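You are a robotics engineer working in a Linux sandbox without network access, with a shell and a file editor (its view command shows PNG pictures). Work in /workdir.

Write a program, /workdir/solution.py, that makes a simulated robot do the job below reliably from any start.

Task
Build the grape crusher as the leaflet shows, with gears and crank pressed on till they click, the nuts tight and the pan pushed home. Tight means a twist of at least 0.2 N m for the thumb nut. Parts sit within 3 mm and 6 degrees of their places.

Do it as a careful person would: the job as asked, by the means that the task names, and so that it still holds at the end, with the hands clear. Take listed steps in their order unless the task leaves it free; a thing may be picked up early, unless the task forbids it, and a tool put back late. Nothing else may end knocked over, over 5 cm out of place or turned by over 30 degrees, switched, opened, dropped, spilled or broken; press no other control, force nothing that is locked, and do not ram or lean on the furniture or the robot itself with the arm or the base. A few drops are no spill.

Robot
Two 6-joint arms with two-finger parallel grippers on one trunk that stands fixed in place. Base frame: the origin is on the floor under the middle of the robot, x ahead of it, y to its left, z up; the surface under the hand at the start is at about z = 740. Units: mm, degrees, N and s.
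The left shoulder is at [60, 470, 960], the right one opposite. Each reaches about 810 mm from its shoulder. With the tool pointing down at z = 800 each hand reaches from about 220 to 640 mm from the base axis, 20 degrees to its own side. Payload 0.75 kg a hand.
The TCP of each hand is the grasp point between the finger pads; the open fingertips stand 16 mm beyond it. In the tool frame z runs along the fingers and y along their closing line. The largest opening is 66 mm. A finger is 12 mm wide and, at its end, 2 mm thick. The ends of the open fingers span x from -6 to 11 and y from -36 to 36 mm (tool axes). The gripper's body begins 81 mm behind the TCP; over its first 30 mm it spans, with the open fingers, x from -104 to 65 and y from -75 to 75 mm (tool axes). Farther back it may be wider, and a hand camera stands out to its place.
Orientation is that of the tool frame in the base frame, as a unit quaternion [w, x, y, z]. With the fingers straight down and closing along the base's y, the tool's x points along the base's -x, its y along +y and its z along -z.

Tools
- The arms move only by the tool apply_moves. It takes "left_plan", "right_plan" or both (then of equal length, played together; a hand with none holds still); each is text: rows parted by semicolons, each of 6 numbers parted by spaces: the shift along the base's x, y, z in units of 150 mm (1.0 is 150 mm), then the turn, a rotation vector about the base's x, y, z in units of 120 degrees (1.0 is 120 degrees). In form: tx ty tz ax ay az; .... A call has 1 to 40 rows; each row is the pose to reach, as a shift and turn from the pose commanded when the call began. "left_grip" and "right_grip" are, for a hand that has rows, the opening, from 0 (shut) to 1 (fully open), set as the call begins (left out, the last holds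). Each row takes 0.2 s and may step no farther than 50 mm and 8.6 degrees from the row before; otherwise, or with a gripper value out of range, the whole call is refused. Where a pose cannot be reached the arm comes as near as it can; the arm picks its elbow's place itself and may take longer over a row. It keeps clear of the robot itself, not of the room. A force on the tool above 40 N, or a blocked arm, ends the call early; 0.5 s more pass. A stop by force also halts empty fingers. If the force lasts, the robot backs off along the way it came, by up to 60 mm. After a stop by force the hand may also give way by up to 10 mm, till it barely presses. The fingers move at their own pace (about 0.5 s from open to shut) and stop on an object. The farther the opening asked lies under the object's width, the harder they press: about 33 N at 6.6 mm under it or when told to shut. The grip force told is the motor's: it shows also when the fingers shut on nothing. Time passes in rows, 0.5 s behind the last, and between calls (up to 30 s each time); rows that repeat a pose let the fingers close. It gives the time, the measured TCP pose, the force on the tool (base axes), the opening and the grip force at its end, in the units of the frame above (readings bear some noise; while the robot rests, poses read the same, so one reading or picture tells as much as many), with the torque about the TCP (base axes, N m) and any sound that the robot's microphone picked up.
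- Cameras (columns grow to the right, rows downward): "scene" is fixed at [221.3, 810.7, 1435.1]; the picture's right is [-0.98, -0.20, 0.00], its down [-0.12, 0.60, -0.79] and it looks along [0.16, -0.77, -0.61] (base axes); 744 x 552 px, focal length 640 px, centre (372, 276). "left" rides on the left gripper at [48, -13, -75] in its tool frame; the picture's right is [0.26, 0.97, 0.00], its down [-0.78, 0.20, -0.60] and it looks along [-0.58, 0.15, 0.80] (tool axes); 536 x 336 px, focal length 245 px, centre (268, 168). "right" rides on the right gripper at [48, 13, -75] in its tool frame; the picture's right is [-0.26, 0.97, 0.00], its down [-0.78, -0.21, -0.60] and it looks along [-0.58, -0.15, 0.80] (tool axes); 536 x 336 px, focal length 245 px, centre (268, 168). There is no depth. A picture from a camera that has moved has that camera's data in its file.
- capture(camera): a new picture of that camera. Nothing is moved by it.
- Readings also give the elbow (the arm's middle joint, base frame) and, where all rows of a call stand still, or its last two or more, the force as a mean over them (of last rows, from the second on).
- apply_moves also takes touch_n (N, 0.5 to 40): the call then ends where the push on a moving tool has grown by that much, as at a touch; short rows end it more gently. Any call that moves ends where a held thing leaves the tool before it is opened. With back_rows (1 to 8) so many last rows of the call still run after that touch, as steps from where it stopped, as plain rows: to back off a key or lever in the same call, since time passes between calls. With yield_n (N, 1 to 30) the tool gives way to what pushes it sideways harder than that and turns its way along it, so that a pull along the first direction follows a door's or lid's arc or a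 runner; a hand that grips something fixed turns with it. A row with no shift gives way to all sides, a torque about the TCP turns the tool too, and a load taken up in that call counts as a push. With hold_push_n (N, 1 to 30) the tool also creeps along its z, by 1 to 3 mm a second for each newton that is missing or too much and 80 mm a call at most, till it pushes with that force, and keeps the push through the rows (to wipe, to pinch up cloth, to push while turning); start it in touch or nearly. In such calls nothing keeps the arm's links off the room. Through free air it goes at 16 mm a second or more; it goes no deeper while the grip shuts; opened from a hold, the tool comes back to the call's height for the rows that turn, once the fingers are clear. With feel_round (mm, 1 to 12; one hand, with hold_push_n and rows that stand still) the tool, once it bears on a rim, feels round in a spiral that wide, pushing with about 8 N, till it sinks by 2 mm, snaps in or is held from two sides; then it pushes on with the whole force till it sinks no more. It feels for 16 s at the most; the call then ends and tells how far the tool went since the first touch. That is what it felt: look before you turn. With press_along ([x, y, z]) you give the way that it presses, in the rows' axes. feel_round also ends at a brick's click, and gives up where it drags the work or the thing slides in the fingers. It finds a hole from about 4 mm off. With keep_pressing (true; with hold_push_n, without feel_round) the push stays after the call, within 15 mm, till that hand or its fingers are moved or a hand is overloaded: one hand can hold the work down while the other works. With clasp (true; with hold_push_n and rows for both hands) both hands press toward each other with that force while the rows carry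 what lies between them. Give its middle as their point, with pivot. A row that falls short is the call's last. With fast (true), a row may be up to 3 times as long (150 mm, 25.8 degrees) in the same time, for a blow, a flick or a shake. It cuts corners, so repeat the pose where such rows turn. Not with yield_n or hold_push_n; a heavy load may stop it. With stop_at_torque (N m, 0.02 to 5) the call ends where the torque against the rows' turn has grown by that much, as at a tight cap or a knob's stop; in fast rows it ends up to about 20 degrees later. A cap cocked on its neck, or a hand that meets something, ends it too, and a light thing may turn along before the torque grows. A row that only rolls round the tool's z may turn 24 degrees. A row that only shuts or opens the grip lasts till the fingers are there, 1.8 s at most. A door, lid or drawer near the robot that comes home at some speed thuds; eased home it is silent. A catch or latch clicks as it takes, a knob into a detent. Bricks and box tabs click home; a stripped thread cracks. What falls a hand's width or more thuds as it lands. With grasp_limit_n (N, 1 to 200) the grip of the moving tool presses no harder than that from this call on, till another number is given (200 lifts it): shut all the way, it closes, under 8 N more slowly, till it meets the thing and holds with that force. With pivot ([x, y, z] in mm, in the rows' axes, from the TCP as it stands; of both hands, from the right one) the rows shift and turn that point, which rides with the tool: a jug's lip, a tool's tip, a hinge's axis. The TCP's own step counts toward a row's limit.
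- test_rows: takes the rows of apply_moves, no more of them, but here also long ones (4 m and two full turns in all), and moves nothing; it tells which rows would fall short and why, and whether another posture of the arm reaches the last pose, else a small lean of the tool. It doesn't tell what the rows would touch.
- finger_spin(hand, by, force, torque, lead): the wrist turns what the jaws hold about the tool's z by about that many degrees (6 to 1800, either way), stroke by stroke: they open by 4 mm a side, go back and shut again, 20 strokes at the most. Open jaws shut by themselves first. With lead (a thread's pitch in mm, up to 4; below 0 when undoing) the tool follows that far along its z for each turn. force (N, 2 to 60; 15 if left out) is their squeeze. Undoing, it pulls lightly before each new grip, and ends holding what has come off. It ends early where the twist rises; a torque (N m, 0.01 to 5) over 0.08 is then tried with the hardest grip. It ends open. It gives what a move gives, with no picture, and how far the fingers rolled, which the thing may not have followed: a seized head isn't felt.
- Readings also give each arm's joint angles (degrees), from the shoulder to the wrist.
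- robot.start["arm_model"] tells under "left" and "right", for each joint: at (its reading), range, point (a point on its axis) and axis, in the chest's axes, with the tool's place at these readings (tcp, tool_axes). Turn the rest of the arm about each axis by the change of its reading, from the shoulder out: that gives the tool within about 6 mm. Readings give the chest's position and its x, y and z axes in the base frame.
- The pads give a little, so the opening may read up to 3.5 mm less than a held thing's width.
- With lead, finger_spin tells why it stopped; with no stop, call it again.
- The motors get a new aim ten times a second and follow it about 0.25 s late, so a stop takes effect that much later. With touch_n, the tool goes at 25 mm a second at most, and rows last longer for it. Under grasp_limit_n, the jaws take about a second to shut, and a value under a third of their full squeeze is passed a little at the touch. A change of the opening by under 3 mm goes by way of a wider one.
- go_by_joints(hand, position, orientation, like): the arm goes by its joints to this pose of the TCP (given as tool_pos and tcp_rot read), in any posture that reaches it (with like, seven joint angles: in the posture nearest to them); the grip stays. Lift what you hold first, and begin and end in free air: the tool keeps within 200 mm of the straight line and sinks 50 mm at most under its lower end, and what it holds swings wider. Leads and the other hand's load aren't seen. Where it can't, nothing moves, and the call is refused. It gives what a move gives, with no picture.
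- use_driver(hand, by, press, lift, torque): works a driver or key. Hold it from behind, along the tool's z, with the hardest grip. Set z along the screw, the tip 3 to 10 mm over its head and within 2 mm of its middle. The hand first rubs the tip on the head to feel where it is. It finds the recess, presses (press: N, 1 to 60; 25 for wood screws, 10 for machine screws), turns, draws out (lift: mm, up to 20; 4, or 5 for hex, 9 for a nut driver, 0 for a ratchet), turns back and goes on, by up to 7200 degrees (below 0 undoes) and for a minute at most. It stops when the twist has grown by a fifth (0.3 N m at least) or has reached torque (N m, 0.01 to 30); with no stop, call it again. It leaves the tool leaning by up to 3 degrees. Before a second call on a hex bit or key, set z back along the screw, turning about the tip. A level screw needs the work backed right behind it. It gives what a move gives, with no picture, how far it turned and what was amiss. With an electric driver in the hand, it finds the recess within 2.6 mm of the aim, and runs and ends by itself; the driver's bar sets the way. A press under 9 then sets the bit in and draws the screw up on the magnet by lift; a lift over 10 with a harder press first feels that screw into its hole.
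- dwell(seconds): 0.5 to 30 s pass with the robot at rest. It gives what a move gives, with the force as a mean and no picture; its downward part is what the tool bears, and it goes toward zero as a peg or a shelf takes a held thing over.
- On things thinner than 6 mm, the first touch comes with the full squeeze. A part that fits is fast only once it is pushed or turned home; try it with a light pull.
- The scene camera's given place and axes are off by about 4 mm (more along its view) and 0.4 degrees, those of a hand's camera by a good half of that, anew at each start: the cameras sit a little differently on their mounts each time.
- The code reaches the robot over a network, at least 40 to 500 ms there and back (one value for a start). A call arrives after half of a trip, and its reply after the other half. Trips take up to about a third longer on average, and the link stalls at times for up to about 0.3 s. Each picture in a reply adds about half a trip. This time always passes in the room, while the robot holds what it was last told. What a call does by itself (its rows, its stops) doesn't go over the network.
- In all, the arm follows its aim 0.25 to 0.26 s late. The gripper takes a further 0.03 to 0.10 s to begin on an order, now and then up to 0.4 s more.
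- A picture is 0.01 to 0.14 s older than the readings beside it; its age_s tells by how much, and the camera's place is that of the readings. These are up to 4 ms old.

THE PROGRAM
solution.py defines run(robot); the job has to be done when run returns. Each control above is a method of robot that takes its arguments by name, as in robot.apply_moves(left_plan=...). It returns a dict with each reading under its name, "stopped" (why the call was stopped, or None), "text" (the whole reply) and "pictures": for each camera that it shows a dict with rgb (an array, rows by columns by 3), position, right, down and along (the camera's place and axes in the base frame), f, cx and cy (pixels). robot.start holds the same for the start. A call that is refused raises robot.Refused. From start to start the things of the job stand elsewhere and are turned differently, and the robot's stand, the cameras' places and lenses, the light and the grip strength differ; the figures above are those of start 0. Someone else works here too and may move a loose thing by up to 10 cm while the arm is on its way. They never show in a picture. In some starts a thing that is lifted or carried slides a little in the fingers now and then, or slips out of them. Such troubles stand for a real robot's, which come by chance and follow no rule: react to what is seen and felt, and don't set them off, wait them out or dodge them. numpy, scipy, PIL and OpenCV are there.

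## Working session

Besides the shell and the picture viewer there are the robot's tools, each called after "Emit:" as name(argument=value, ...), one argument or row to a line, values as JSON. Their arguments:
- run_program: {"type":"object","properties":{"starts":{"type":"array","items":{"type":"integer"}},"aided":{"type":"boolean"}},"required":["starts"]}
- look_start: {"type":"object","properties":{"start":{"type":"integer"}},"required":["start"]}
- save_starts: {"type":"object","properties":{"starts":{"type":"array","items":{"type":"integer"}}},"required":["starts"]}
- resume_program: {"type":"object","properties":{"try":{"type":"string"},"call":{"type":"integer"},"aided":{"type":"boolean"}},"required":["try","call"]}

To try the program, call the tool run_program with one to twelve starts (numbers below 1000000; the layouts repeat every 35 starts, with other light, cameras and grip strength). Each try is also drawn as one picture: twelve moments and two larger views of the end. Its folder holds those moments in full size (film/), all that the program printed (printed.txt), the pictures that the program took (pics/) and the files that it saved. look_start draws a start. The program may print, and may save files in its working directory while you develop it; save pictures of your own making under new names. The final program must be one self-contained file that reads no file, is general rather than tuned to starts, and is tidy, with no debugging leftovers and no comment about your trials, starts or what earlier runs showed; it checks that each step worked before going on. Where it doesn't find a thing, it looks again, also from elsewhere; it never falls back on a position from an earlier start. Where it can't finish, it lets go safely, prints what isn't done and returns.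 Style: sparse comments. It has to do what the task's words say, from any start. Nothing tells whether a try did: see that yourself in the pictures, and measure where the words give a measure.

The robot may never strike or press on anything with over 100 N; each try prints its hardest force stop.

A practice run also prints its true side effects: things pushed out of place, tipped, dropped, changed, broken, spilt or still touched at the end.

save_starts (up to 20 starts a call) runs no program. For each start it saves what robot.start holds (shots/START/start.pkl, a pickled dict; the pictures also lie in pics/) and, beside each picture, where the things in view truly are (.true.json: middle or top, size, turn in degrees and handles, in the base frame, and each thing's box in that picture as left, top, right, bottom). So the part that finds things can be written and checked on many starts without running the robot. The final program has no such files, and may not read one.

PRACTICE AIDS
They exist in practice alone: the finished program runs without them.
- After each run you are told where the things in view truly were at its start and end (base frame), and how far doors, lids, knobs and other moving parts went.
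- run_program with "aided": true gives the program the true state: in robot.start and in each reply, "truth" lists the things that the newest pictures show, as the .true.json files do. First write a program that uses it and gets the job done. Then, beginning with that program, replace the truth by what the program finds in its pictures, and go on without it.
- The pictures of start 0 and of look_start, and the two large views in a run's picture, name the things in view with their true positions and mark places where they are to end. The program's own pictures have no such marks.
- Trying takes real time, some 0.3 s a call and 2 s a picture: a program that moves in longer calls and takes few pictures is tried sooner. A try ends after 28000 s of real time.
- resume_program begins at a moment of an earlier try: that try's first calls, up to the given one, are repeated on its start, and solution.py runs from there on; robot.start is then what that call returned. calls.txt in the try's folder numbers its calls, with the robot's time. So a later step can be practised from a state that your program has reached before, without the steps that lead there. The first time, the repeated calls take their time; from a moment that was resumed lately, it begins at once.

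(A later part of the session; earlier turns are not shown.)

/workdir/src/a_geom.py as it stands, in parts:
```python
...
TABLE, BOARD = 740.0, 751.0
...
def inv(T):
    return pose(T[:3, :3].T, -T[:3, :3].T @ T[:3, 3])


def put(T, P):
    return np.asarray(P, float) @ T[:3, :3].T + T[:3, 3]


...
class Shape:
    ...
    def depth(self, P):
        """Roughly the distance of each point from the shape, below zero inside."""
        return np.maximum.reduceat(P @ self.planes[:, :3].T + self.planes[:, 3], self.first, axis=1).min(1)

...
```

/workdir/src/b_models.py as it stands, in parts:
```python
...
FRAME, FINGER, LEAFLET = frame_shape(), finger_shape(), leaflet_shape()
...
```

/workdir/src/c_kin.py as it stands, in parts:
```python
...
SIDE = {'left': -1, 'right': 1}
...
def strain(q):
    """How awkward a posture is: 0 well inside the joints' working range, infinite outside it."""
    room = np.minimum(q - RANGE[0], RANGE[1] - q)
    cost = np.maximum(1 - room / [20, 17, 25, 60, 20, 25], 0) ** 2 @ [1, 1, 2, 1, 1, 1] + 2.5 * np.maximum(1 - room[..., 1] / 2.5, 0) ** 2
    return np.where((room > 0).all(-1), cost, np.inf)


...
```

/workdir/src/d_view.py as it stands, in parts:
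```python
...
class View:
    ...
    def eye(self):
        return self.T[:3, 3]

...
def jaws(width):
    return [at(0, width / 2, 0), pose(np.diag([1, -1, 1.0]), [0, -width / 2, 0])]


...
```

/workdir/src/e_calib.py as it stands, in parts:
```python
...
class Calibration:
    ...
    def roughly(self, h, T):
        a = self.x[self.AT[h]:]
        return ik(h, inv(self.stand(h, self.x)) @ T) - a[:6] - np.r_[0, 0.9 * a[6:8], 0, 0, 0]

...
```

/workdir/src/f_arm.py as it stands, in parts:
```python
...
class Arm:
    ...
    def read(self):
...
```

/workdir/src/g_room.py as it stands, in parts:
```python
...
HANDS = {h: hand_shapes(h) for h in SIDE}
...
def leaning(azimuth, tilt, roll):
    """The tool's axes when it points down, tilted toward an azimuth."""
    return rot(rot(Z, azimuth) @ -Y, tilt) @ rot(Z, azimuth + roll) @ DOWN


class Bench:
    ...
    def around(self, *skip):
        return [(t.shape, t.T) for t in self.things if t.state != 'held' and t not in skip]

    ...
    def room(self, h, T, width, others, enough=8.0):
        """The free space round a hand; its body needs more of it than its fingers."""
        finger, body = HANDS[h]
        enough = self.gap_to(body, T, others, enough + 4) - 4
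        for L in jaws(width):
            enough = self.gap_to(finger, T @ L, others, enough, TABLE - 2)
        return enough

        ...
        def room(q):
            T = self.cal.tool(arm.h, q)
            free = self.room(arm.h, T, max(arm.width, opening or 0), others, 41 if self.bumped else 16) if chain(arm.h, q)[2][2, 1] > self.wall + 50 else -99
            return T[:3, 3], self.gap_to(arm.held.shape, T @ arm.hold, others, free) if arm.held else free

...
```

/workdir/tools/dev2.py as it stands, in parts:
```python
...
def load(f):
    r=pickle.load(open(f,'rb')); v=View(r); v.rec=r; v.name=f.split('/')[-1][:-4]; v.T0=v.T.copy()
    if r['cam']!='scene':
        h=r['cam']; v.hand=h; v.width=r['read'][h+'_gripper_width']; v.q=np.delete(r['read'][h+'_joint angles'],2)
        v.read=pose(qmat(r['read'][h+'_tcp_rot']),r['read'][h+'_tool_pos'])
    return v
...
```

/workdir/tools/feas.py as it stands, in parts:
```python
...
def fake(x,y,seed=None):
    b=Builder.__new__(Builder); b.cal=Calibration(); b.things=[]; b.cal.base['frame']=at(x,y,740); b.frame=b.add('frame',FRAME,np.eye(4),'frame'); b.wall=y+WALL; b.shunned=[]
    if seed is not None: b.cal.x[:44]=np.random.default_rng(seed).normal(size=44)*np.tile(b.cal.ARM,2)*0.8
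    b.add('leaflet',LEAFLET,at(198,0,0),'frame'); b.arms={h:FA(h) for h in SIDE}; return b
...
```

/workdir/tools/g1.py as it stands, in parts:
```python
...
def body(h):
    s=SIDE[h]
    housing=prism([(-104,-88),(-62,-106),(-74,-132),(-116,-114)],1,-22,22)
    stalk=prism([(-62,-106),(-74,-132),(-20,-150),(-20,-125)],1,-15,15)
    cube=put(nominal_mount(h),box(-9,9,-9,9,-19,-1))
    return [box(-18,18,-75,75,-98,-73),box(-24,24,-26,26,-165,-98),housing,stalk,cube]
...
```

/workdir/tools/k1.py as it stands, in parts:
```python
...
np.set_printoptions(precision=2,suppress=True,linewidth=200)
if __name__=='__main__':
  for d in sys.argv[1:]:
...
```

```bash
cd /workdir; cat > /tmp/d43.py <<'EOF'
import glob,json,pickle,numpy as np
FR={}
for ls,f in (((0,2,18,30,31),(478,-50)),((22,28),(478,50)),((34,),(478,-150)),((11,),(578,-50)),((15,),(578,-100)),((1,),(528,-150)),((5,6,7,29),(528,-100)),((4,10,13,33),(528,-50)),((3,8,9,12,14,17,19,20,21,23,32,27),(528,0)),((16,24,25,26),(528,50))):
    for l in ls: FR[l]=np.array(f)
for n in range(35):
    L=[]
    for f in glob.glob('/workdir/shots/%d/pics/*.true.json'%n): L+=json.load(open(f))['things']
    S={(t['name'][-5:],*t['centre'][:2],t['yaw'],t['tilt']) for t in L}
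    nb=sum(s[0]=='block' for s in S); nn=sum(s[0]=='b nut' for s in S)
    out=[(s[0],[int(v) for v in s[1:3]-FR[n]],int(s[3]),s[4]) for s in S if s[0] in('block','b nut','p bar') and s[1]-FR[n][0]>30 and abs(s[2]-FR[n][1])<165]
    print(n,FR[n],'blocks',nb,'nuts',nn,out)
EOF
python /tmp/d43.py
```

```text
0 [478 -50] blocks 4 nuts 3 [('block', [145, 109], 89, 0)]
1 [ 528 -150] blocks 4 nuts 3 []
2 [478 -50] blocks 4 nuts 3 []
3 [528   0] blocks 4 nuts 3 [('block', [72, 135], 73, 0)]
4 [528 -50] blocks 4 nuts 3 []
5 [ 528 -100] blocks 4 nuts 3 []
6 [ 528 -100] blocks 4 nuts 3 [('block', [101, 117], 50, 0)]
7 [ 528 -100] blocks 4 nuts 3 []
8 [528   0] blocks 4 nuts 3 [('block', [144, 127], 123, 0)]
9 [528   0] blocks 4 nuts 3 []
10 [528 -50] blocks 4 nuts 3 [('b nut', [51, -135], -11, 0), ('block', [138, 157], -54, 0)]
11 [578 -50] blocks 4 nuts 3 []
12 [528   0] blocks 4 nuts 3 [('block', [86, 129], 106, 0)]
13 [528 -50] blocks 4 nuts 3 [('block', [93, 91], 179, 0)]
14 [528   0] blocks 4 nuts 3 []
15 [ 578 -100] blocks 4 nuts 3 []
16 [528  50] blocks 4 nuts 3 [('block', [118, 61], 13, 0)]
17 [528   0] blocks 4 nuts 3 []
18 [478 -50] blocks 4 nuts 3 []
19 [528   0] blocks 3 nuts 4 [('b nut', [63, -130], -96, 0)]
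20 [528   0] blocks 4 nuts 3 []
21 [528   0] blocks 4 nuts 3 [('block', [146, 157], -31, 0)]
22 [478  50] blocks 4 nuts 3 []
23 [528   0] blocks 4 nuts 3 [('block', [132, 113], -118, 0)]
24 [528  50] blocks 4 nuts 3 []
25 [528  50] blocks 4 nuts 3 [('block', [123, 142], -81, 0)]
26 [528  50] blocks 4 nuts 3 []
27 [528   0] blocks 3 nuts 4 []
28 [478  50] blocks 4 nuts 3 []
29 [ 528 -100] blocks 3 nuts 4 [('b nut', [33, -141], 178, 0), ('b nut', [134, -154], -58, 0)]
30 [478 -50] blocks 4 nuts 3 [('block', [146, 93], -165, 0)]
31 [478 -50] blocks 4 nuts 3 [('block', [142, 137], -149, 0)]
32 [528   0] blocks 4 nuts 3 []
33 [528 -50] blocks 4 nuts 3 [('b nut', [63, -137], -121, 0)]
34 [ 478 -150] blocks 4 nuts 3 [('p bar', [107, -104], 99, 0)]
```

```bash
cd /workdir; cat > /tmp/d44.py <<'EOF'
exec(open('/workdir/tools/feas.py').read())
RS=np.array([leaning(a,t,r) for t in range(0,71,3) for a in range(-110,111,5) for r in range(0,360,10)])
tips=np.vstack([put(L,FINGER.solids[0][:4]) for L in jaws(0)])
low=tips[(RS[:,2]@tips.T).argmin(1)]
def top(b,P,n=3):
    out=[]
    for h in SIDE:
        T=np.tile(np.eye(4),(len(RS),1,1)); T[:,:3,:3]=RS; T[:,:3,3]=P-np.einsum('nij,nj->ni',RS,low)
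        q=b.cal.roughly(h,T); c=strain(q); body=HANDS[h][1]
        ok=np.isfinite(c)&((T[:,2,:3]@body.V.T+T[:,2,3:]).min(1)>TABLE+4)
        idx=np.where(ok)[0]; others=b.around()
        # quick
        Fi=inv(b.frame.T); d=np.array([FRAME.depth(put(Fi@T[i],body.V)).min() for i in idx]); idx=idx[d>4]
        r=np.array([b.room(h,T[i],0,others,12) for i in idx])
        good=idx[r>0.5]; rr=r[r>0.5]
        for k in np.argsort(c[good]+4*(1-rr/12)**2)[:n]:
            i=good[k]; out.append('%s c%.1f room%.1f z%s q%s'%(h[0],c[i],rr[k],np.round(RS[i][:,2],2),np.round(q[i])))
        out.append('%s n=%d'%(h[0],len(good)))
    return out
if __name__=='__main__':
  for name,f,rel in (('13',(528,-50),(93,91)),('27',(528,0),(100,61)),('29',(528,-100),(95,82))):
    b=fake(*f); t0=time.time()
    print(name,*top(b,np.array([f[0]+rel[0],f[1]+rel[1],752.])),'%.0fs'%(time.time()-t0),sep='\n  ')
EOF
python /tmp/d44.py
```

```text
13
  l c0.6 room10.8 z[ 0.37 -0.64 -0.67] q[30. 65. 51. 50. 29. 23.]
  l c0.6 room11.6 z[ 0.37 -0.78 -0.5 ] q[ 28.  66.  56.  84.  31. -84.]
  l c0.6 room10.7 z[ 0.35 -0.76 -0.54] q[ 29.  66.  55.  76.  31. -85.]
  l n=380
  r n=0
  1s
27
  l c0.8 room1.3 z[ 0.3  -0.81 -0.5 ] q[  25.   68.   53.   79.   38. -112.]
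  l c0.7 room1.2 z[ 0.29 -0.79 -0.54] q[  26.   67.   51.   72.   38. -106.]
  l c1.1 room0.8 z[ 0.3  -0.84 -0.45] q[  25.   68.   54.   85.   39. -109.]
  l n=6
  r n=0
  0s
29
  l n=0
  r n=0
  0s
```

```bash
cd /workdir; cat > /tmp/d45.py <<'EOF'
exec(open('/tmp/d44.py').read().split("if __name__")[0])
def best(b,P):
    h='left'
    T=np.tile(np.eye(4),(len(RS),1,1)); T[:,:3,:3]=RS; T[:,:3,3]=P-np.einsum('nij,nj->ni',RS,low)
    q=b.cal.roughly(h,T); c=strain(q); body=HANDS[h][1]
    idx=np.where(np.isfinite(c))[0]; idx=idx[(T[idx,2,:3]@body.V.T+T[idx,2,3:]).min(1)>TABLE]; others=b.around()
    Fi=inv(b.frame.T); d=np.array([FRAME.depth(put(Fi@T[i],body.V)).min() for i in idx]); idx=idx[d>0][:400]
    return max([b.room(h,T[i],0,others,8) for i in idx]+[-9])
for f in ((528,-100),(528,0)):
    b=fake(*f); print(f)
    for y in range(110,39,-10): print(y,' '.join('%4.0f'%best(b,np.array([f[0]+x,f[1]+y,755.])) for x in range(80,131,10)))
EOF
python /tmp/d45.py
```

```text
(528, -100)
110    8    8    8    8    8   -9
100    8    8    8    8   -9   -9
90    8    8    6   -9   -9   -9
80    3   -1   -9   -9   -9   -9
70   -3   -9   -9   -9   -9   -9
60   -8   -9   -9   -9   -9   -9
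50   -9   -9   -9   -9   -9   -9
40   -9   -9   -9   -9   -9   -9
(528, 0)
110    8    8    8    8    8    8
100    4    8    8    8    8    8
90   -0    4    8    8    8    8
80   -6   -1    3    8    8    8
70   -7   -6    1    5    8    8
60   -8   -6    0    3    4    2
50   -9   -8   -4   -1   -3   -3
40   -9   -9   -9   -9   -8   -9
```

```bash
cd /workdir; ls; wc -l src/*.py; cat mk.sh; cat src/h_find.py
```

```text
mk.sh
old
pics
runs
shots
solution.py
src
start0
tools
v
   205 src/a_geom.py
   102 src/b_models.py
    77 src/c_kin.py
   219 src/d_view.py
    20 src/e1.py
    22 src/e2.py
   139 src/e_calib.py
   236 src/f_arm.py
   228 src/g_room.py
   156 src/h_find.py
   186 src/i_loose.py
   250 src/j_plan.py
   291 src/k_hand.py
   142 src/l_fit.py
   277 src/m_build.py
    28 src/t1.py
    30 src/t10.py
    36 src/t11.py
    19 src/t12.py
    22 src/t2.py
    28 src/t3.py
     6 src/t4.py
    30 src/t5.py
    21 src/t6.py
    16 src/t7.py
    27 src/t8.py
    28 src/t9.py
   165 src/v_core.py
   135 src/x_base.py
   100 src/x_dev.py
  3241 total
#!/bin/bash
cd /workdir; cat src/[a-n]_*.py src/x_dev.py src/$1.py > solution.py; python -c "import ast;ast.parse(open('solution.py').read())"


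# ---------------------------------------------------------------- finding things

CELLS = np.array([(x, y, TABLE + 12) for x in range(260, 780, 25) for y in range(-660, 530, 25) if math.hypot(x - 60, abs(y) - 470) < 750])
GRID = np.stack(np.mgrid[240:860:3, -700:620:3], -1).astype(float)


def footprints(votes, half, yaws, rim, count):
    """The scores and poses of the rectangles on the grid that hold the most votes against a rim round them."""
    n = int((norm(half) + rim) / 3) + 1
    best, heading, found = np.full(votes.shape, -9.0), np.zeros(votes.shape), []
    for yaw in yaws:
        out = (np.abs(np.stack(np.mgrid[-n:n + 1, -n:n + 1] * 3.0, -1) @ rot(Z, yaw)[:2, :2]) - half).max(2)
        inside, outside = out < 0, (out > rim / 3) & (out < rim)
        score = cv2.filter2D(votes, -1, inside / inside.sum() - outside / max(outside.sum(), 1), borderType=cv2.BORDER_CONSTANT)
        best, heading = np.maximum(score, best), np.where(score > best, yaw, heading)
    for _ in range(count):
        k = np.unravel_index(best.argmax(), best.shape)
        found.append((best[k], pose(rot(Z, heading[k]), [*GRID[k], TABLE])))
        best[(np.abs((GRID - GRID[k]) @ found[-1][1][:2, :2]) < half + 7).all(2)] = -9
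    return found


class Finder(Bench):
    """Finds the fixtures and the loose parts."""

    def begin(self):
        self.cal.reset()
        self.things, self.views = [], []
        for arm in self.arms.values():
            self.models[arm.h] = self.snap(arm)
            fit_fingers(self.models[arm.h], self.cal, arm.width)
            arm.set_posture(arm.q)
        self.find_frame()
        self.find_leaflet()
        self.survey(self.views)
        self.find_boards()

    def find_frame(self):
        for h, y in (('left', -20), ('right', -80), ('left', 150), ('right', -250)):
            view = self.look_at(np.array([480, y, TABLE + 50]), 380, [self.arms[h]], slope=35)
            r, g, b = np.moveaxis(view.img, 2, 0)
            pixels = np.stack(np.meshgrid(np.arange(view.w), np.arange(view.h)), -1)
            green = (g > 1.15 * r + 3) & (g > 1.1 * b + 3) & view.free & (view.on_plane(pixels, TABLE + 50)[..., 0] < 700)
            n, labels, stats, middles = cv2.connectedComponentsWithStats(cv2.morphologyEx(green.astype(np.uint8), cv2.MORPH_CLOSE, disc(2)))
            if n < 2 or stats[1:, 4].max() < 2500:
                continue
            middle = view.on_plane(middles[1 + stats[1:, 4].argmax()], TABLE + 50)
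            T = at(middle[0], middle[1], TABLE)
            for _ in range(4):
                T = shifted(T, middle - view.on_plane(pixels[view.cover([(FRAME, T)]) & view.free].mean(0), TABLE + 50))
            self.cal.base['frame'] = T
            self.frame = self.add('frame', FRAME, np.eye(4), 'frame')
            if self.calibrate(view):
                break
            self.things.remove(self.frame)
        else:
            raise Trouble('the frame is not found')
        self.wall = self.frame.T[1, 3] + WALL
        self.leaflet = self.add('leaflet', LEAFLET, at(170, 0, 0), 'frame')
        self.views.append(view)
        for arm in sorted(self.arms.values(), key=lambda a: a.h != h):
            views = [view] if arm.h == h else []
            while len(views) < 3:
                views.append(self.look_at(put(self.frame.T, [0, 0, 80]), 360 - 55 * len(views), [arm], views, [self.frame]))
                self.views.append(views[-1])

    def survey(self, views):
        """Takes pictures till the whole table has been in sight."""
        need = np.ones(len(CELLS))
        for view in views:
            need[self.shown(view)] *= 0.3
        for arm in sorted(self.arms.values(), key=lambda a: -np.abs(a.q - PARKED).max()):
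            mine = CELLS[:, 1] * SIDE[arm.h] < self.frame.T[1, 3] * SIDE[arm.h] + 40
            points = CELLS[mine][arm.dice.permutation(mine.sum())[:30]]
            T, q = (np.concatenate(a) for a in zip(*(self.viewpoints(arm.h, p, 330)[:2] for p in points)))
            keep = np.isfinite(strain(q)) & (T[:, 2, 3] > TABLE + 190)
            T, q = T[keep], q[keep]
            model = self.models[arm.h]
            eyes = T @ self.cal.mount(arm.h)
            sees = np.array([self.shown(model, E, False) for E in eyes])
            for _ in range(9):
                effort = 1.5 + strain(q) + np.abs((q - arm.q) * [1, 1, 1, 0.6, 0.6, 0.5]).max(1) / 60
                top = [k for k in np.argsort(-(sees @ (need * mine)) / effort)[:30] if self.room(arm.h, T[k], 66, self.around(), 30) > 25]
                for k in top:
                    sees[k] = self.shown(model, eyes[k])
                k = max(top, key=lambda k: sees[k] @ (need * mine) / effort[k], default=None)
                if k is None or sees[k] @ (need * mine) < 6:
                    break
                self.travel(arm, T[k], None if arm.held else 66)
                views.append(self.snap(arm))
                need[self.shown(views[-1])] *= 0.1
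                sees[k] = False
        return views

    def shown(self, view, eye=None, hiding=True):
        """Which cells of the table a view shows well, or would show from another place."""
        eye = view.T if eye is None else eye
        Q = put(inv(eye), CELLS)
        far = np.linalg.norm(Q, axis=1)
        ok = view.clear(view.pixel(Q * [1.06, 1.1, 1])) & view.clear(view.pixel(Q)) & (Q[:, 2] > 50) & (Q[:, 2] < 390) & (eye[2, 3] - TABLE > 0.5 * far)
        for shape, T in self.around() if hiding else ():
            ok[ok] = ~shape.hides(put(inv(T), eye[:3, 3]), put(inv(T), CELLS[ok] + Z * 6))
        return ok

    def mosaic(self, views, z, hidden, paint):
        """The table from above at a height, from what paint makes of each view; it fades to zero where it was not seen."""
        total, colour = np.zeros(GRID.shape[:2]), 0
        for view in views:
            Q = put(inv(view.T), np.dstack([GRID, z + 0 * total]))
            uv, far = view.pixel(Q), np.linalg.norm(Q, axis=2)
            weight = view.clear(uv, view.free & ~view.cover(hidden, 2)) * (Q[..., 2] > 50) * ((view.eye[2] - TABLE) / far) ** 3 * (300 / far) ** 2
            colour += view.sample(uv, paint(view).astype(np.float32)) * weight
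            total += weight
        return colour / (total + 0.02)

    @lru_cache(4)
    def tints(self, view):
        """Lightness, blueness and purpleness against the table's wood."""
        if view.hand not in self.wood:
            seen = np.vstack([v.sample(v.project(CELLS[None, self.shown(v)]))[0] for v in self.views if v.hand == view.hand and self.shown(v).any()])
            r, g, b = seen.T
            seen = seen[(r > 1.2 * b) & (r > 1.08 * g) & (2.2 * b > g)]
            self.wood[view.hand] = np.median(seen[seen[:, 1] > np.percentile(seen[:, 1], 55)], 0)
        r, g, b = np.moveaxis(np.log((view.img + 6) / (self.wood[view.hand] + 6)), 2, 0)
        return g, b - r, r + b - 2 * g

    def find_leaflet(self):
        others, T, doubt = self.around(self.leaflet), self.frame.T @ at(198, 0, 0), spread([0.3, 0.3, 3], [20, 30, 2])
        views = sorted(self.views, key=lambda v: -Sight(v, LEAFLET, T, others).share)[:3]
        guesses = [locate(v, LEAFLET, T @ pose(rot(Z, a)), doubt, others).T for v in views for a in (-5, 0, 5)]
        fit = max((Fit(LEAFLET, views, U, doubt, (5, 4, 3, 2, 1.4, 1), others) for U in guesses), key=lambda f: f.support)
        if fit.support > 0.6:
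            self.leaflet.put_at(fit.T, 'frame')

    def find_boards(self):
        def brown(view):
            _, blue, purple = self.tints(view)
            return np.clip((purple - 0.13) / 0.07, -1, 1) * (blue < 0.22) * (purple > -0.25)

        votes = self.mosaic(self.views, TABLE + 10, self.around(), brown)
        for name, side in (('roller board', -1), ('hopper board', 1)):
            shape = FIXTURES[name]
            mine = (GRID[..., 1] - self.frame.T[1, 3]) * side > 0
            score, T = footprints(votes * mine, (shape.high - shape.mid)[:2], range(-16, 17), 0, 1)[0]
            if score < 0.3:
                raise Trouble('the %s is not found' % name)
            self.cal.base[name] = T @ at(*-shape.mid[:2], 0)
            self.add(name, shape, np.eye(4), name)
        for kind, (board, local) in ON_BOARDS.items():
            thing = self.add(kind, SHAPES[kind], local, board, 'loose')
            thing.way = 28 * Z if kind.endswith('roller') else 0.5 * Z - 26 * thing.T[:3, 0]
        for view in sorted(self.views, key=lambda v: -v.eye[2]):
            self.calibrate(view, ('roller board', 'hopper board'))
        self.refresh(*self.views)
```

```bash
cd /workdir; cat src/k_hand.py
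```

```text
# ---------------------------------------------------------------- taking, carrying and leaving parts

POKES = np.array([leaning(a, tilt, roll) for tilt in range(0, 81, 10) for a in (range(-180, 180, 15) if tilt else (0,)) for roll in range(0, 360, 30)])


def pivoted(doubt, lever):
    """A pose covariance about a point, for a body whose origin lies at lever from it."""
    B = np.eye(6)
    B[3:, :3] = np.cross(np.eye(3), lever).T * math.pi / 180
    return B @ doubt @ B.T


class Handler(Planner):
    """Moves parts about, checking each grasp by the fingers' width and by sight."""

    def confirm(self, thing):
        """Makes sure of how a loose part lies; one that is not there is looked for."""
        if not thing.sure and not thing.anchor:
            place = thing.T
            fit = self.inspect((thing.kind,), place, thing)
            if not fit:
                self.things.remove(thing)
                self.recover(place[:3, 3])
                raise Trouble('a %s was not where it had been seen' % thing.kind)
            thing.put_at(fit.T)
            thing.sure = True

    def forget(self, thing, where):
        self.things.remove(thing)
        self.lost_at = where[:3, 3]
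        for arm in self.arms.values():
            arm.held = None if arm.held is thing else arm.held

    def lose(self, thing, where):
        self.forget(thing, where)
        raise Trouble('a %s has gone astray' % thing.kind)

    def refit(self, thing, view, doubt=1.5):
        """Corrects the pose of a part that a hand is over; False if it is not there."""
        fit = locate(view, thing.shape, thing.T, spread(doubt, doubt), self.around(thing))
        if fit.support > 0.5 and fit.strain < 25:
            thing.put_at(fit.T, thing.anchor)
            return True
        return False

    def widest(self, arm, T, width, others):
        for extra in (22, 16, 12, 9, 7):
            if all(self.room(arm.h, shifted(T, -T[:3, 2] * d), min(width + extra, 66), others) > 2.5 for d in (0, 12, 26)):
                break
        return min(width + extra, 66)

    def take(self, thing, grasp):
        arm, G, twist = grasp.arm, inv(grasp.part) @ grasp.T, inv(thing.T) @ grasp.part
        self.travel(arm, shifted(grasp.T, -grasp.T[:3, 2] * STAND_OFF), self.widest(arm, grasp.T, grasp.width + grasp.spare - 7, self.around(thing)))
        thing.sure = False
        views = [self.snap(arm)]
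        if not self.refit(thing, views[0]):
            while thing.anchor and not self.refit(thing, views[-1], 4):
                if len(views) > 2:
                    self.lose(thing, thing.T)
                views.append(self.look_at(put(thing.T, thing.shape.mid), NEAR[thing.kind], None, views, [thing]))
            raise Trouble('a %s has moved' % thing.kind)
        self.close_on(arm, thing, thing.T @ twist, G, grasp.width)
        start = arm.T
        stuck = not self.lift(arm) and norm(gap(arm.T, start)[3:]) < 8
        if stuck or not self.off_peg(arm, self.check_hold(arm, 0.6 + norm(grasp.station.twist) / 30)):
            self.let_go(arm, arm.T @ arm.hold, thing.anchor)
            raise Trouble('a %s did not come away' % thing.kind)

    def off_peg(self, arm, view):
        """Whether a gear or the crank has left its peg; it is drawn on if the board has come along."""
        thing = arm.held
        board = next((t for t in self.things if t.kind == thing.anchor and t is not self.frame and thing.kind not in ROLLERS), None)
        for last in (False, False, True) if board else ():
            B, part, peg = board.T, arm.T @ arm.hold, ON_BOARDS[thing.kind][1][:3, 3]
            guesses = [shifted(about(put(B, peg), rot(Z, a)) @ B, -s * B[:3, 0]) for s in (8, 16, 24) for a in (-6, -3, 0, 3, 6)]
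            fits = [Fit(board.shape, [view], T, spread([0.3, 0.3, 2], 3), (5, 4, 3, 2, 1.4, 1, 0.8), self.around(board) + [(thing.shape, part)])
                    for T in [B] + guesses]
            fit = max(fits, key=lambda f: f.support + 0.08 * (f is fits[0]))
            if fit.support > 0.6 and norm(put(fit.T, peg) - put(B, peg)) > 3:
                self.cal.loosen(board.kind, 15, 3)
                self.cal.add(view, board.kind, fit)
            out = (put(board.T, peg) - part[:3, 3]) @ B[:3, 0]
            say('    off peg', float(out), float(fit.support), put(fit.T, peg) - put(B, peg))
            if out > 22.5 or last:
                return out > 22.5
            arm.follow(arm.line(shifted(arm.T, (out - 28) * B[:3, 0] - 1.2 * Z)), 20)
            view = self.check_hold(arm)
        return True

    def close_on(self, arm, thing, part, G, width):
        T = part @ G
        arm.inside = T[:3, 3] + thing.way
        stop = arm.follow(arm.line(shifted(T, -T[:3, 2] * 6))) or arm.shift(put(T, TIP), TIP, T[:3, 2])
        if stop or (T[:3, 3] - arm.T[:3, 3]) @ T[:3, 2] > 5.5:
            raise Trouble('the fingers met something beside a %s' % thing.kind)
        arm.settle(T, TIP, 0.7, T[:3, 2], 2)
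        arm.grip(0)
        if not max(width - 4.5, 0.5) < arm.width < width + 2.5:
            raise Trouble('the fingers did not close on a %s as they should' % thing.kind)
        arm.hold = inv(arm.T) @ part
        arm.hold[1, 3] -= put(arm.hold, put(G, TIP))[1]
        arm.held, arm.span, arm.worn, thing.state = thing, width, False, 'held'

    def hand_over(self, thing, give, take):
        giver, taker, G = give.arm, take.arm, inv(give.part) @ take.T
        self.travel(giver, give.T)
        self.check_hold(giver)
        part = giver.T @ giver.hold
        self.route(taker, taker.joints(part @ G @ at(0, 0, -STAND_OFF)), take.width + 28)
        view, hand = self.snap(taker, False), self.hand_parts(giver.h, giver.T, giver.width)
        fit = locate(view, thing.shape, part, spread(1.2, 2.5), hand)
        say('    pass', float(fit.support), int(fit.size), gap(fit.T, part))
        self.close_on(taker, thing, fit.T if fit.support > 0.5 and fit.strain < 25 else part, G, take.width)
        giver.grip(giver.span + 22)
        giver.held = taker.inside = None
        self.draw_back(giver)
        self.check_hold(taker, 0.8)

    def lift(self, arm):
        """Draws a held part out to where its hand is free again; False if it does not come."""
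        T, arm.inside = within_reach(arm.h, pose(arm.T[:3, :3], arm.inside)), None
        return not arm.follow(arm.line(T)) and norm(T[:3, 3] - arm.T[:3, 3]) < 12

    def see_hold(self, arm, view, play=0.25):
        """Finds how a part lies between the fingers, if it still does. It counts as having slid only if that fits clearly better."""
        thing, tool, others = arm.held, arm.T, self.around()
        T, pad, R = tool @ arm.hold, put(tool, TIP - 4 * Z), tool[:3, :3]
        doubt, sigmas = pivoted(spread([2, 5, 2], [2.5, 0.4, 2.5], R), T[:3, 3] - pad), (5, 4, 3, 2, 1.4, 1, 0.8, 0.8)
        kept = Fit(thing.shape, [view], T, doubt * play ** 2, sigmas[2:], others, True)
        fits = [(kept.support + 0.04, kept)] + [(f.support, f) for f in [Fit(thing.shape, [view], T, doubt, sigmas, others, True)]]
        if max(f.support for _, f in fits) < 0.7:
            steps = np.arange(-9, 9.1, 1.5)
            guesses = rank(thing.shape, [view], [about(pad, rot(R[:, 1], a)) @ T for a in range(-45, 46, 3)], lattice(steps, [0], steps) @ R.T, 3, others, True)
            fits += [(f.support - 0.05, f) for f in (Fit(thing.shape, [view], U, doubt, sigmas, others, True) for U in guesses[:4])]
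        fit = max(fits, key=lambda f: f[0])[1]
        if arm.width < 0.5 or arm.width < 4 and (arm.span > 6 or fit.support < 0.42):
            return None
        if fit.support > 0.42:
            arm.hold = inv(tool) @ fit.T
        return fit

    def check_hold(self, arm, play=0.25):
        view = self.snap(arm)
        if not self.see_hold(arm, view, play):
            self.lose(arm.held, arm.T)
        return view

    def let_go(self, arm, T, anchor=None, state='loose'):
        """Opens the fingers and draws them back, leaving the part at T."""
        thing = arm.held
        arm.grip(self.widest(arm, arm.T, arm.span, self.around()))
        arm.held, thing.state = None, state
        thing.put_at(T, anchor)
        self.draw_back(arm)

    def draw_back(self, arm, way=None):
        way = -arm.T[:3, 2] * STAND_OFF if way is None else way
        arm.inside = None
        arm.follow(arm.line(within_reach(arm.h, shifted(arm.T, way))), free=False)

    def set_down(self, thing, leave):
        arm = leave.arm
        self.travel(arm, shifted(leave.T, 25 * Z))
        self.check_hold(arm)
        T = leave.part @ inv(arm.hold)
        if norm(gap(T, leave.T)[:3]) > 6:
            return
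        arm.inside = arm.T[:3, 3]
        if arm.follow(arm.line(shifted(T, 6 * Z))) or arm.shift(put(T, TIP) - 0.5 * Z, TIP, free=False):
            raise Trouble('a %s met something on its way down' % thing.kind)
        self.let_go(arm, self.laid(thing.shape, leave.part[:3, :3], put(arm.T @ arm.hold, thing.shape.mid)))
        thing.way, thing.sure = 25 * Z, self.refit(thing, self.snap(arm))

    def tumble(self, arm):
        """Leaves a part that is held askew on the table as it is, to settle by itself."""
        thing, stations = arm.held, []
        for R, spot in itertools.product(POKES[POKES[:, 2, 2] < -0.7][::7] @ arm.hold[:3, :3], self.free_spots(thing)[:4]):
            tilt = min(angle(R @ up, Z) for up, _ in SIDES_UP[thing.kind])
            stations.append(Station(shifted(self.laid(thing.shape, R, spot), 2 * Z), 25 * Z, tilt / 5))
        legs, _ = self.plan(thing, stations)
        if not legs:
            raise Trouble('a %s cannot be set down' % thing.kind)
        self.set_down(thing, legs[0][1])
        thing.sure = False

    def fingertip(self, points, way, distance, thing):
        """The price, arm, tool pose and touching point of the best push with shut fingers that ends at one of some points."""
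        others, options, best = self.around(thing), [], (np.inf,)
        tips = np.vstack([put(L, FINGER.solids[0][:4]) for L in jaws(0)])
        weights = np.exp(POKES.transpose(0, 2, 1) @ way @ tips.T)
        touch = weights @ tips / weights.sum(1, keepdims=True)
        for arm, (k, point) in itertools.product(self.arms.values(), enumerate(points)):
            T = np.array([pose(R, point - R @ p) for R, p in zip(POKES, touch)])
            cost = self.reach_costs(arm.h, T, -way * (distance + 12)) + (np.degrees(np.arccos(np.clip(POKES[:, :, 2] @ way, -1, 1))) / 45) ** 2
            options += [(c + 0.2 * k + 0.3 * (np.abs(arm.q - PARKED).max() < 8), arm, U, p) for c, U, p in zip(cost, T, touch) if np.isfinite(c)]
        for cost, arm, T, tip in sorted(options, key=lambda o: o[0]):
            if cost < best[0]:
                before, room = shifted(T, -way * (distance + 4)), self.room(arm.h, T, 0, others)
                if room > 0.5:
                    room = min(room, self.room(arm.h, before, 0, others), self.room(arm.h, before, 0, [(thing.shape, thing.T)]) + 3)
                best = min(best, (cost + 4 * (1 - room / 8) ** 2 if room > 0.5 else np.inf, arm, T, tip), key=lambda b: b[0])
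        return best

    def grasp_price(self, thing):
        return self.plan(thing, self.starts(thing, True), (), True)[1]

    def nudge(self, thing):
        """Pushes a part that no grasp reaches to where one does, or else toward the arms and away from the frame."""
        def openness(P):
            return 1.5 * min(FRAME.depth(put(inv(self.frame.T), P + 50 * Z)[None])[0], 100) - min(norm(P - shoulder(h)) for h in SIDE)

        T, others, options, best = thing.T, self.around(thing), [], (np.inf,)
        middle = put(T, thing.shape.mid)
        P = put(T, thing.shape.dots) - middle
        for way, distance in itertools.product(ring(2, 0, 1, 16), (25, 50)):
            end = middle + way * distance
            free = min(self.gap_to(thing.shape, shifted(T, 4 * Z + way * distance * share), others, 2) for share in (0.3, 0.6, 1)) > 0
            if free and end[0] > self.frame.T[0, 3] + EDGE + 45:
                thing.put_at(shifted(T, way * distance))
                price = self.grasp_price(thing)
                if np.isfinite(price) or openness(end) > openness(middle) + 15:
                    options.append((min(price, 25) - openness(end) / 20, way, distance))
        thing.put_at(T)
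        for price, way, distance in sorted(options, key=lambda o: o[0]):
            if price < best[0]:
                touch = middle + way * ((P @ way)[np.abs(P @ np.cross(way, Z)) < 5].min() + distance)
                cost, *push = self.fingertip([touch, touch + 3 * Z], way, distance, thing)
                best = min(best, (price + cost / 3, way, distance, *push), key=lambda b: b[0])
        if not np.isfinite(best[0]):
            raise Trouble('no hand reaches a %s' % thing.kind)
        _, way, distance, arm, T, _ = best
        say('    nudge', way, distance, arm.h, T[:3, 2])
        start = shifted(T, -way * (distance + 6))
        self.travel(arm, within_reach(arm.h, start @ at(0, 0, -25)), 0)
        arm.inside, thing.sure = arm.T[:3, 3], False
        arm.follow(arm.line(start))
        arm.settle(start, TIP, 1.5, way, 2)
        arm.follow(arm.line(T, 5), 10, free=False)
        thing.put_at(shifted(thing.T, way * distance))
        self.draw_back(arm, -way * 8 - arm.T[:3, 2] * 30)

    def fetch(self, thing, goals, avoid=()):
        """Gets a part into a hand that can leave it at one of the goals, and returns how."""
        for _ in range(12):
            if thing.state != 'held':
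                self.confirm(thing)
            legs, _ = self.best_plan(thing, goals, avoid)
            if not legs:
                if thing.state == 'held':
                    self.tumble(next(a for a in self.arms.values() if a.held is thing))
                elif thing.anchor or np.isfinite(self.grasp_price(thing)):
                    raise Trouble('no grasp gets a %s to its place' % thing.kind)
                else:
                    self.nudge(thing)
                continue
            take, leave = legs[0]
            if thing.state != 'held':
                self.take(thing, take)
            elif len(legs) == 1:
                return leave
            elif leave.station.role == 'air':
                self.hand_over(thing, leave, legs[1][0])
            else:
                self.set_down(thing, leave)
        raise Trouble('a %s does not get into a fit grasp' % thing.kind)

    def put_aside(self, thing, avoid=()):
        for _ in range(3):
            self.set_down(thing, self.fetch(thing, [s for s in self.stopovers(thing, avoid) if s.role == 'table'], avoid))
            if thing.state != 'held':
                return
        raise Trouble('a %s cannot be set down' % thing.kind)

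    def regain(self):
        """After a trouble, gets the hands into free air and finds what has gone astray."""
        for arm in self.arms.values():
            if arm.bound is not None and (arm.inside is not None or norm(gap(arm.T, arm.bound)[3:]) > 15):
                self.shunned.append((arm.h, arm.bound))
            arm.bound = None
            if arm.held and not self.see_hold(arm, self.snap(arm)):
                self.forget(arm.held, arm.T)
            if arm.inside is not None and arm.held:
                self.lift(arm)
            elif arm.inside is not None:
                arm.grip(min(max(arm.opening, arm.width + 8), 66))
                self.draw_back(arm)
        if self.stocked:
            self.recover(self.lost_at)
```

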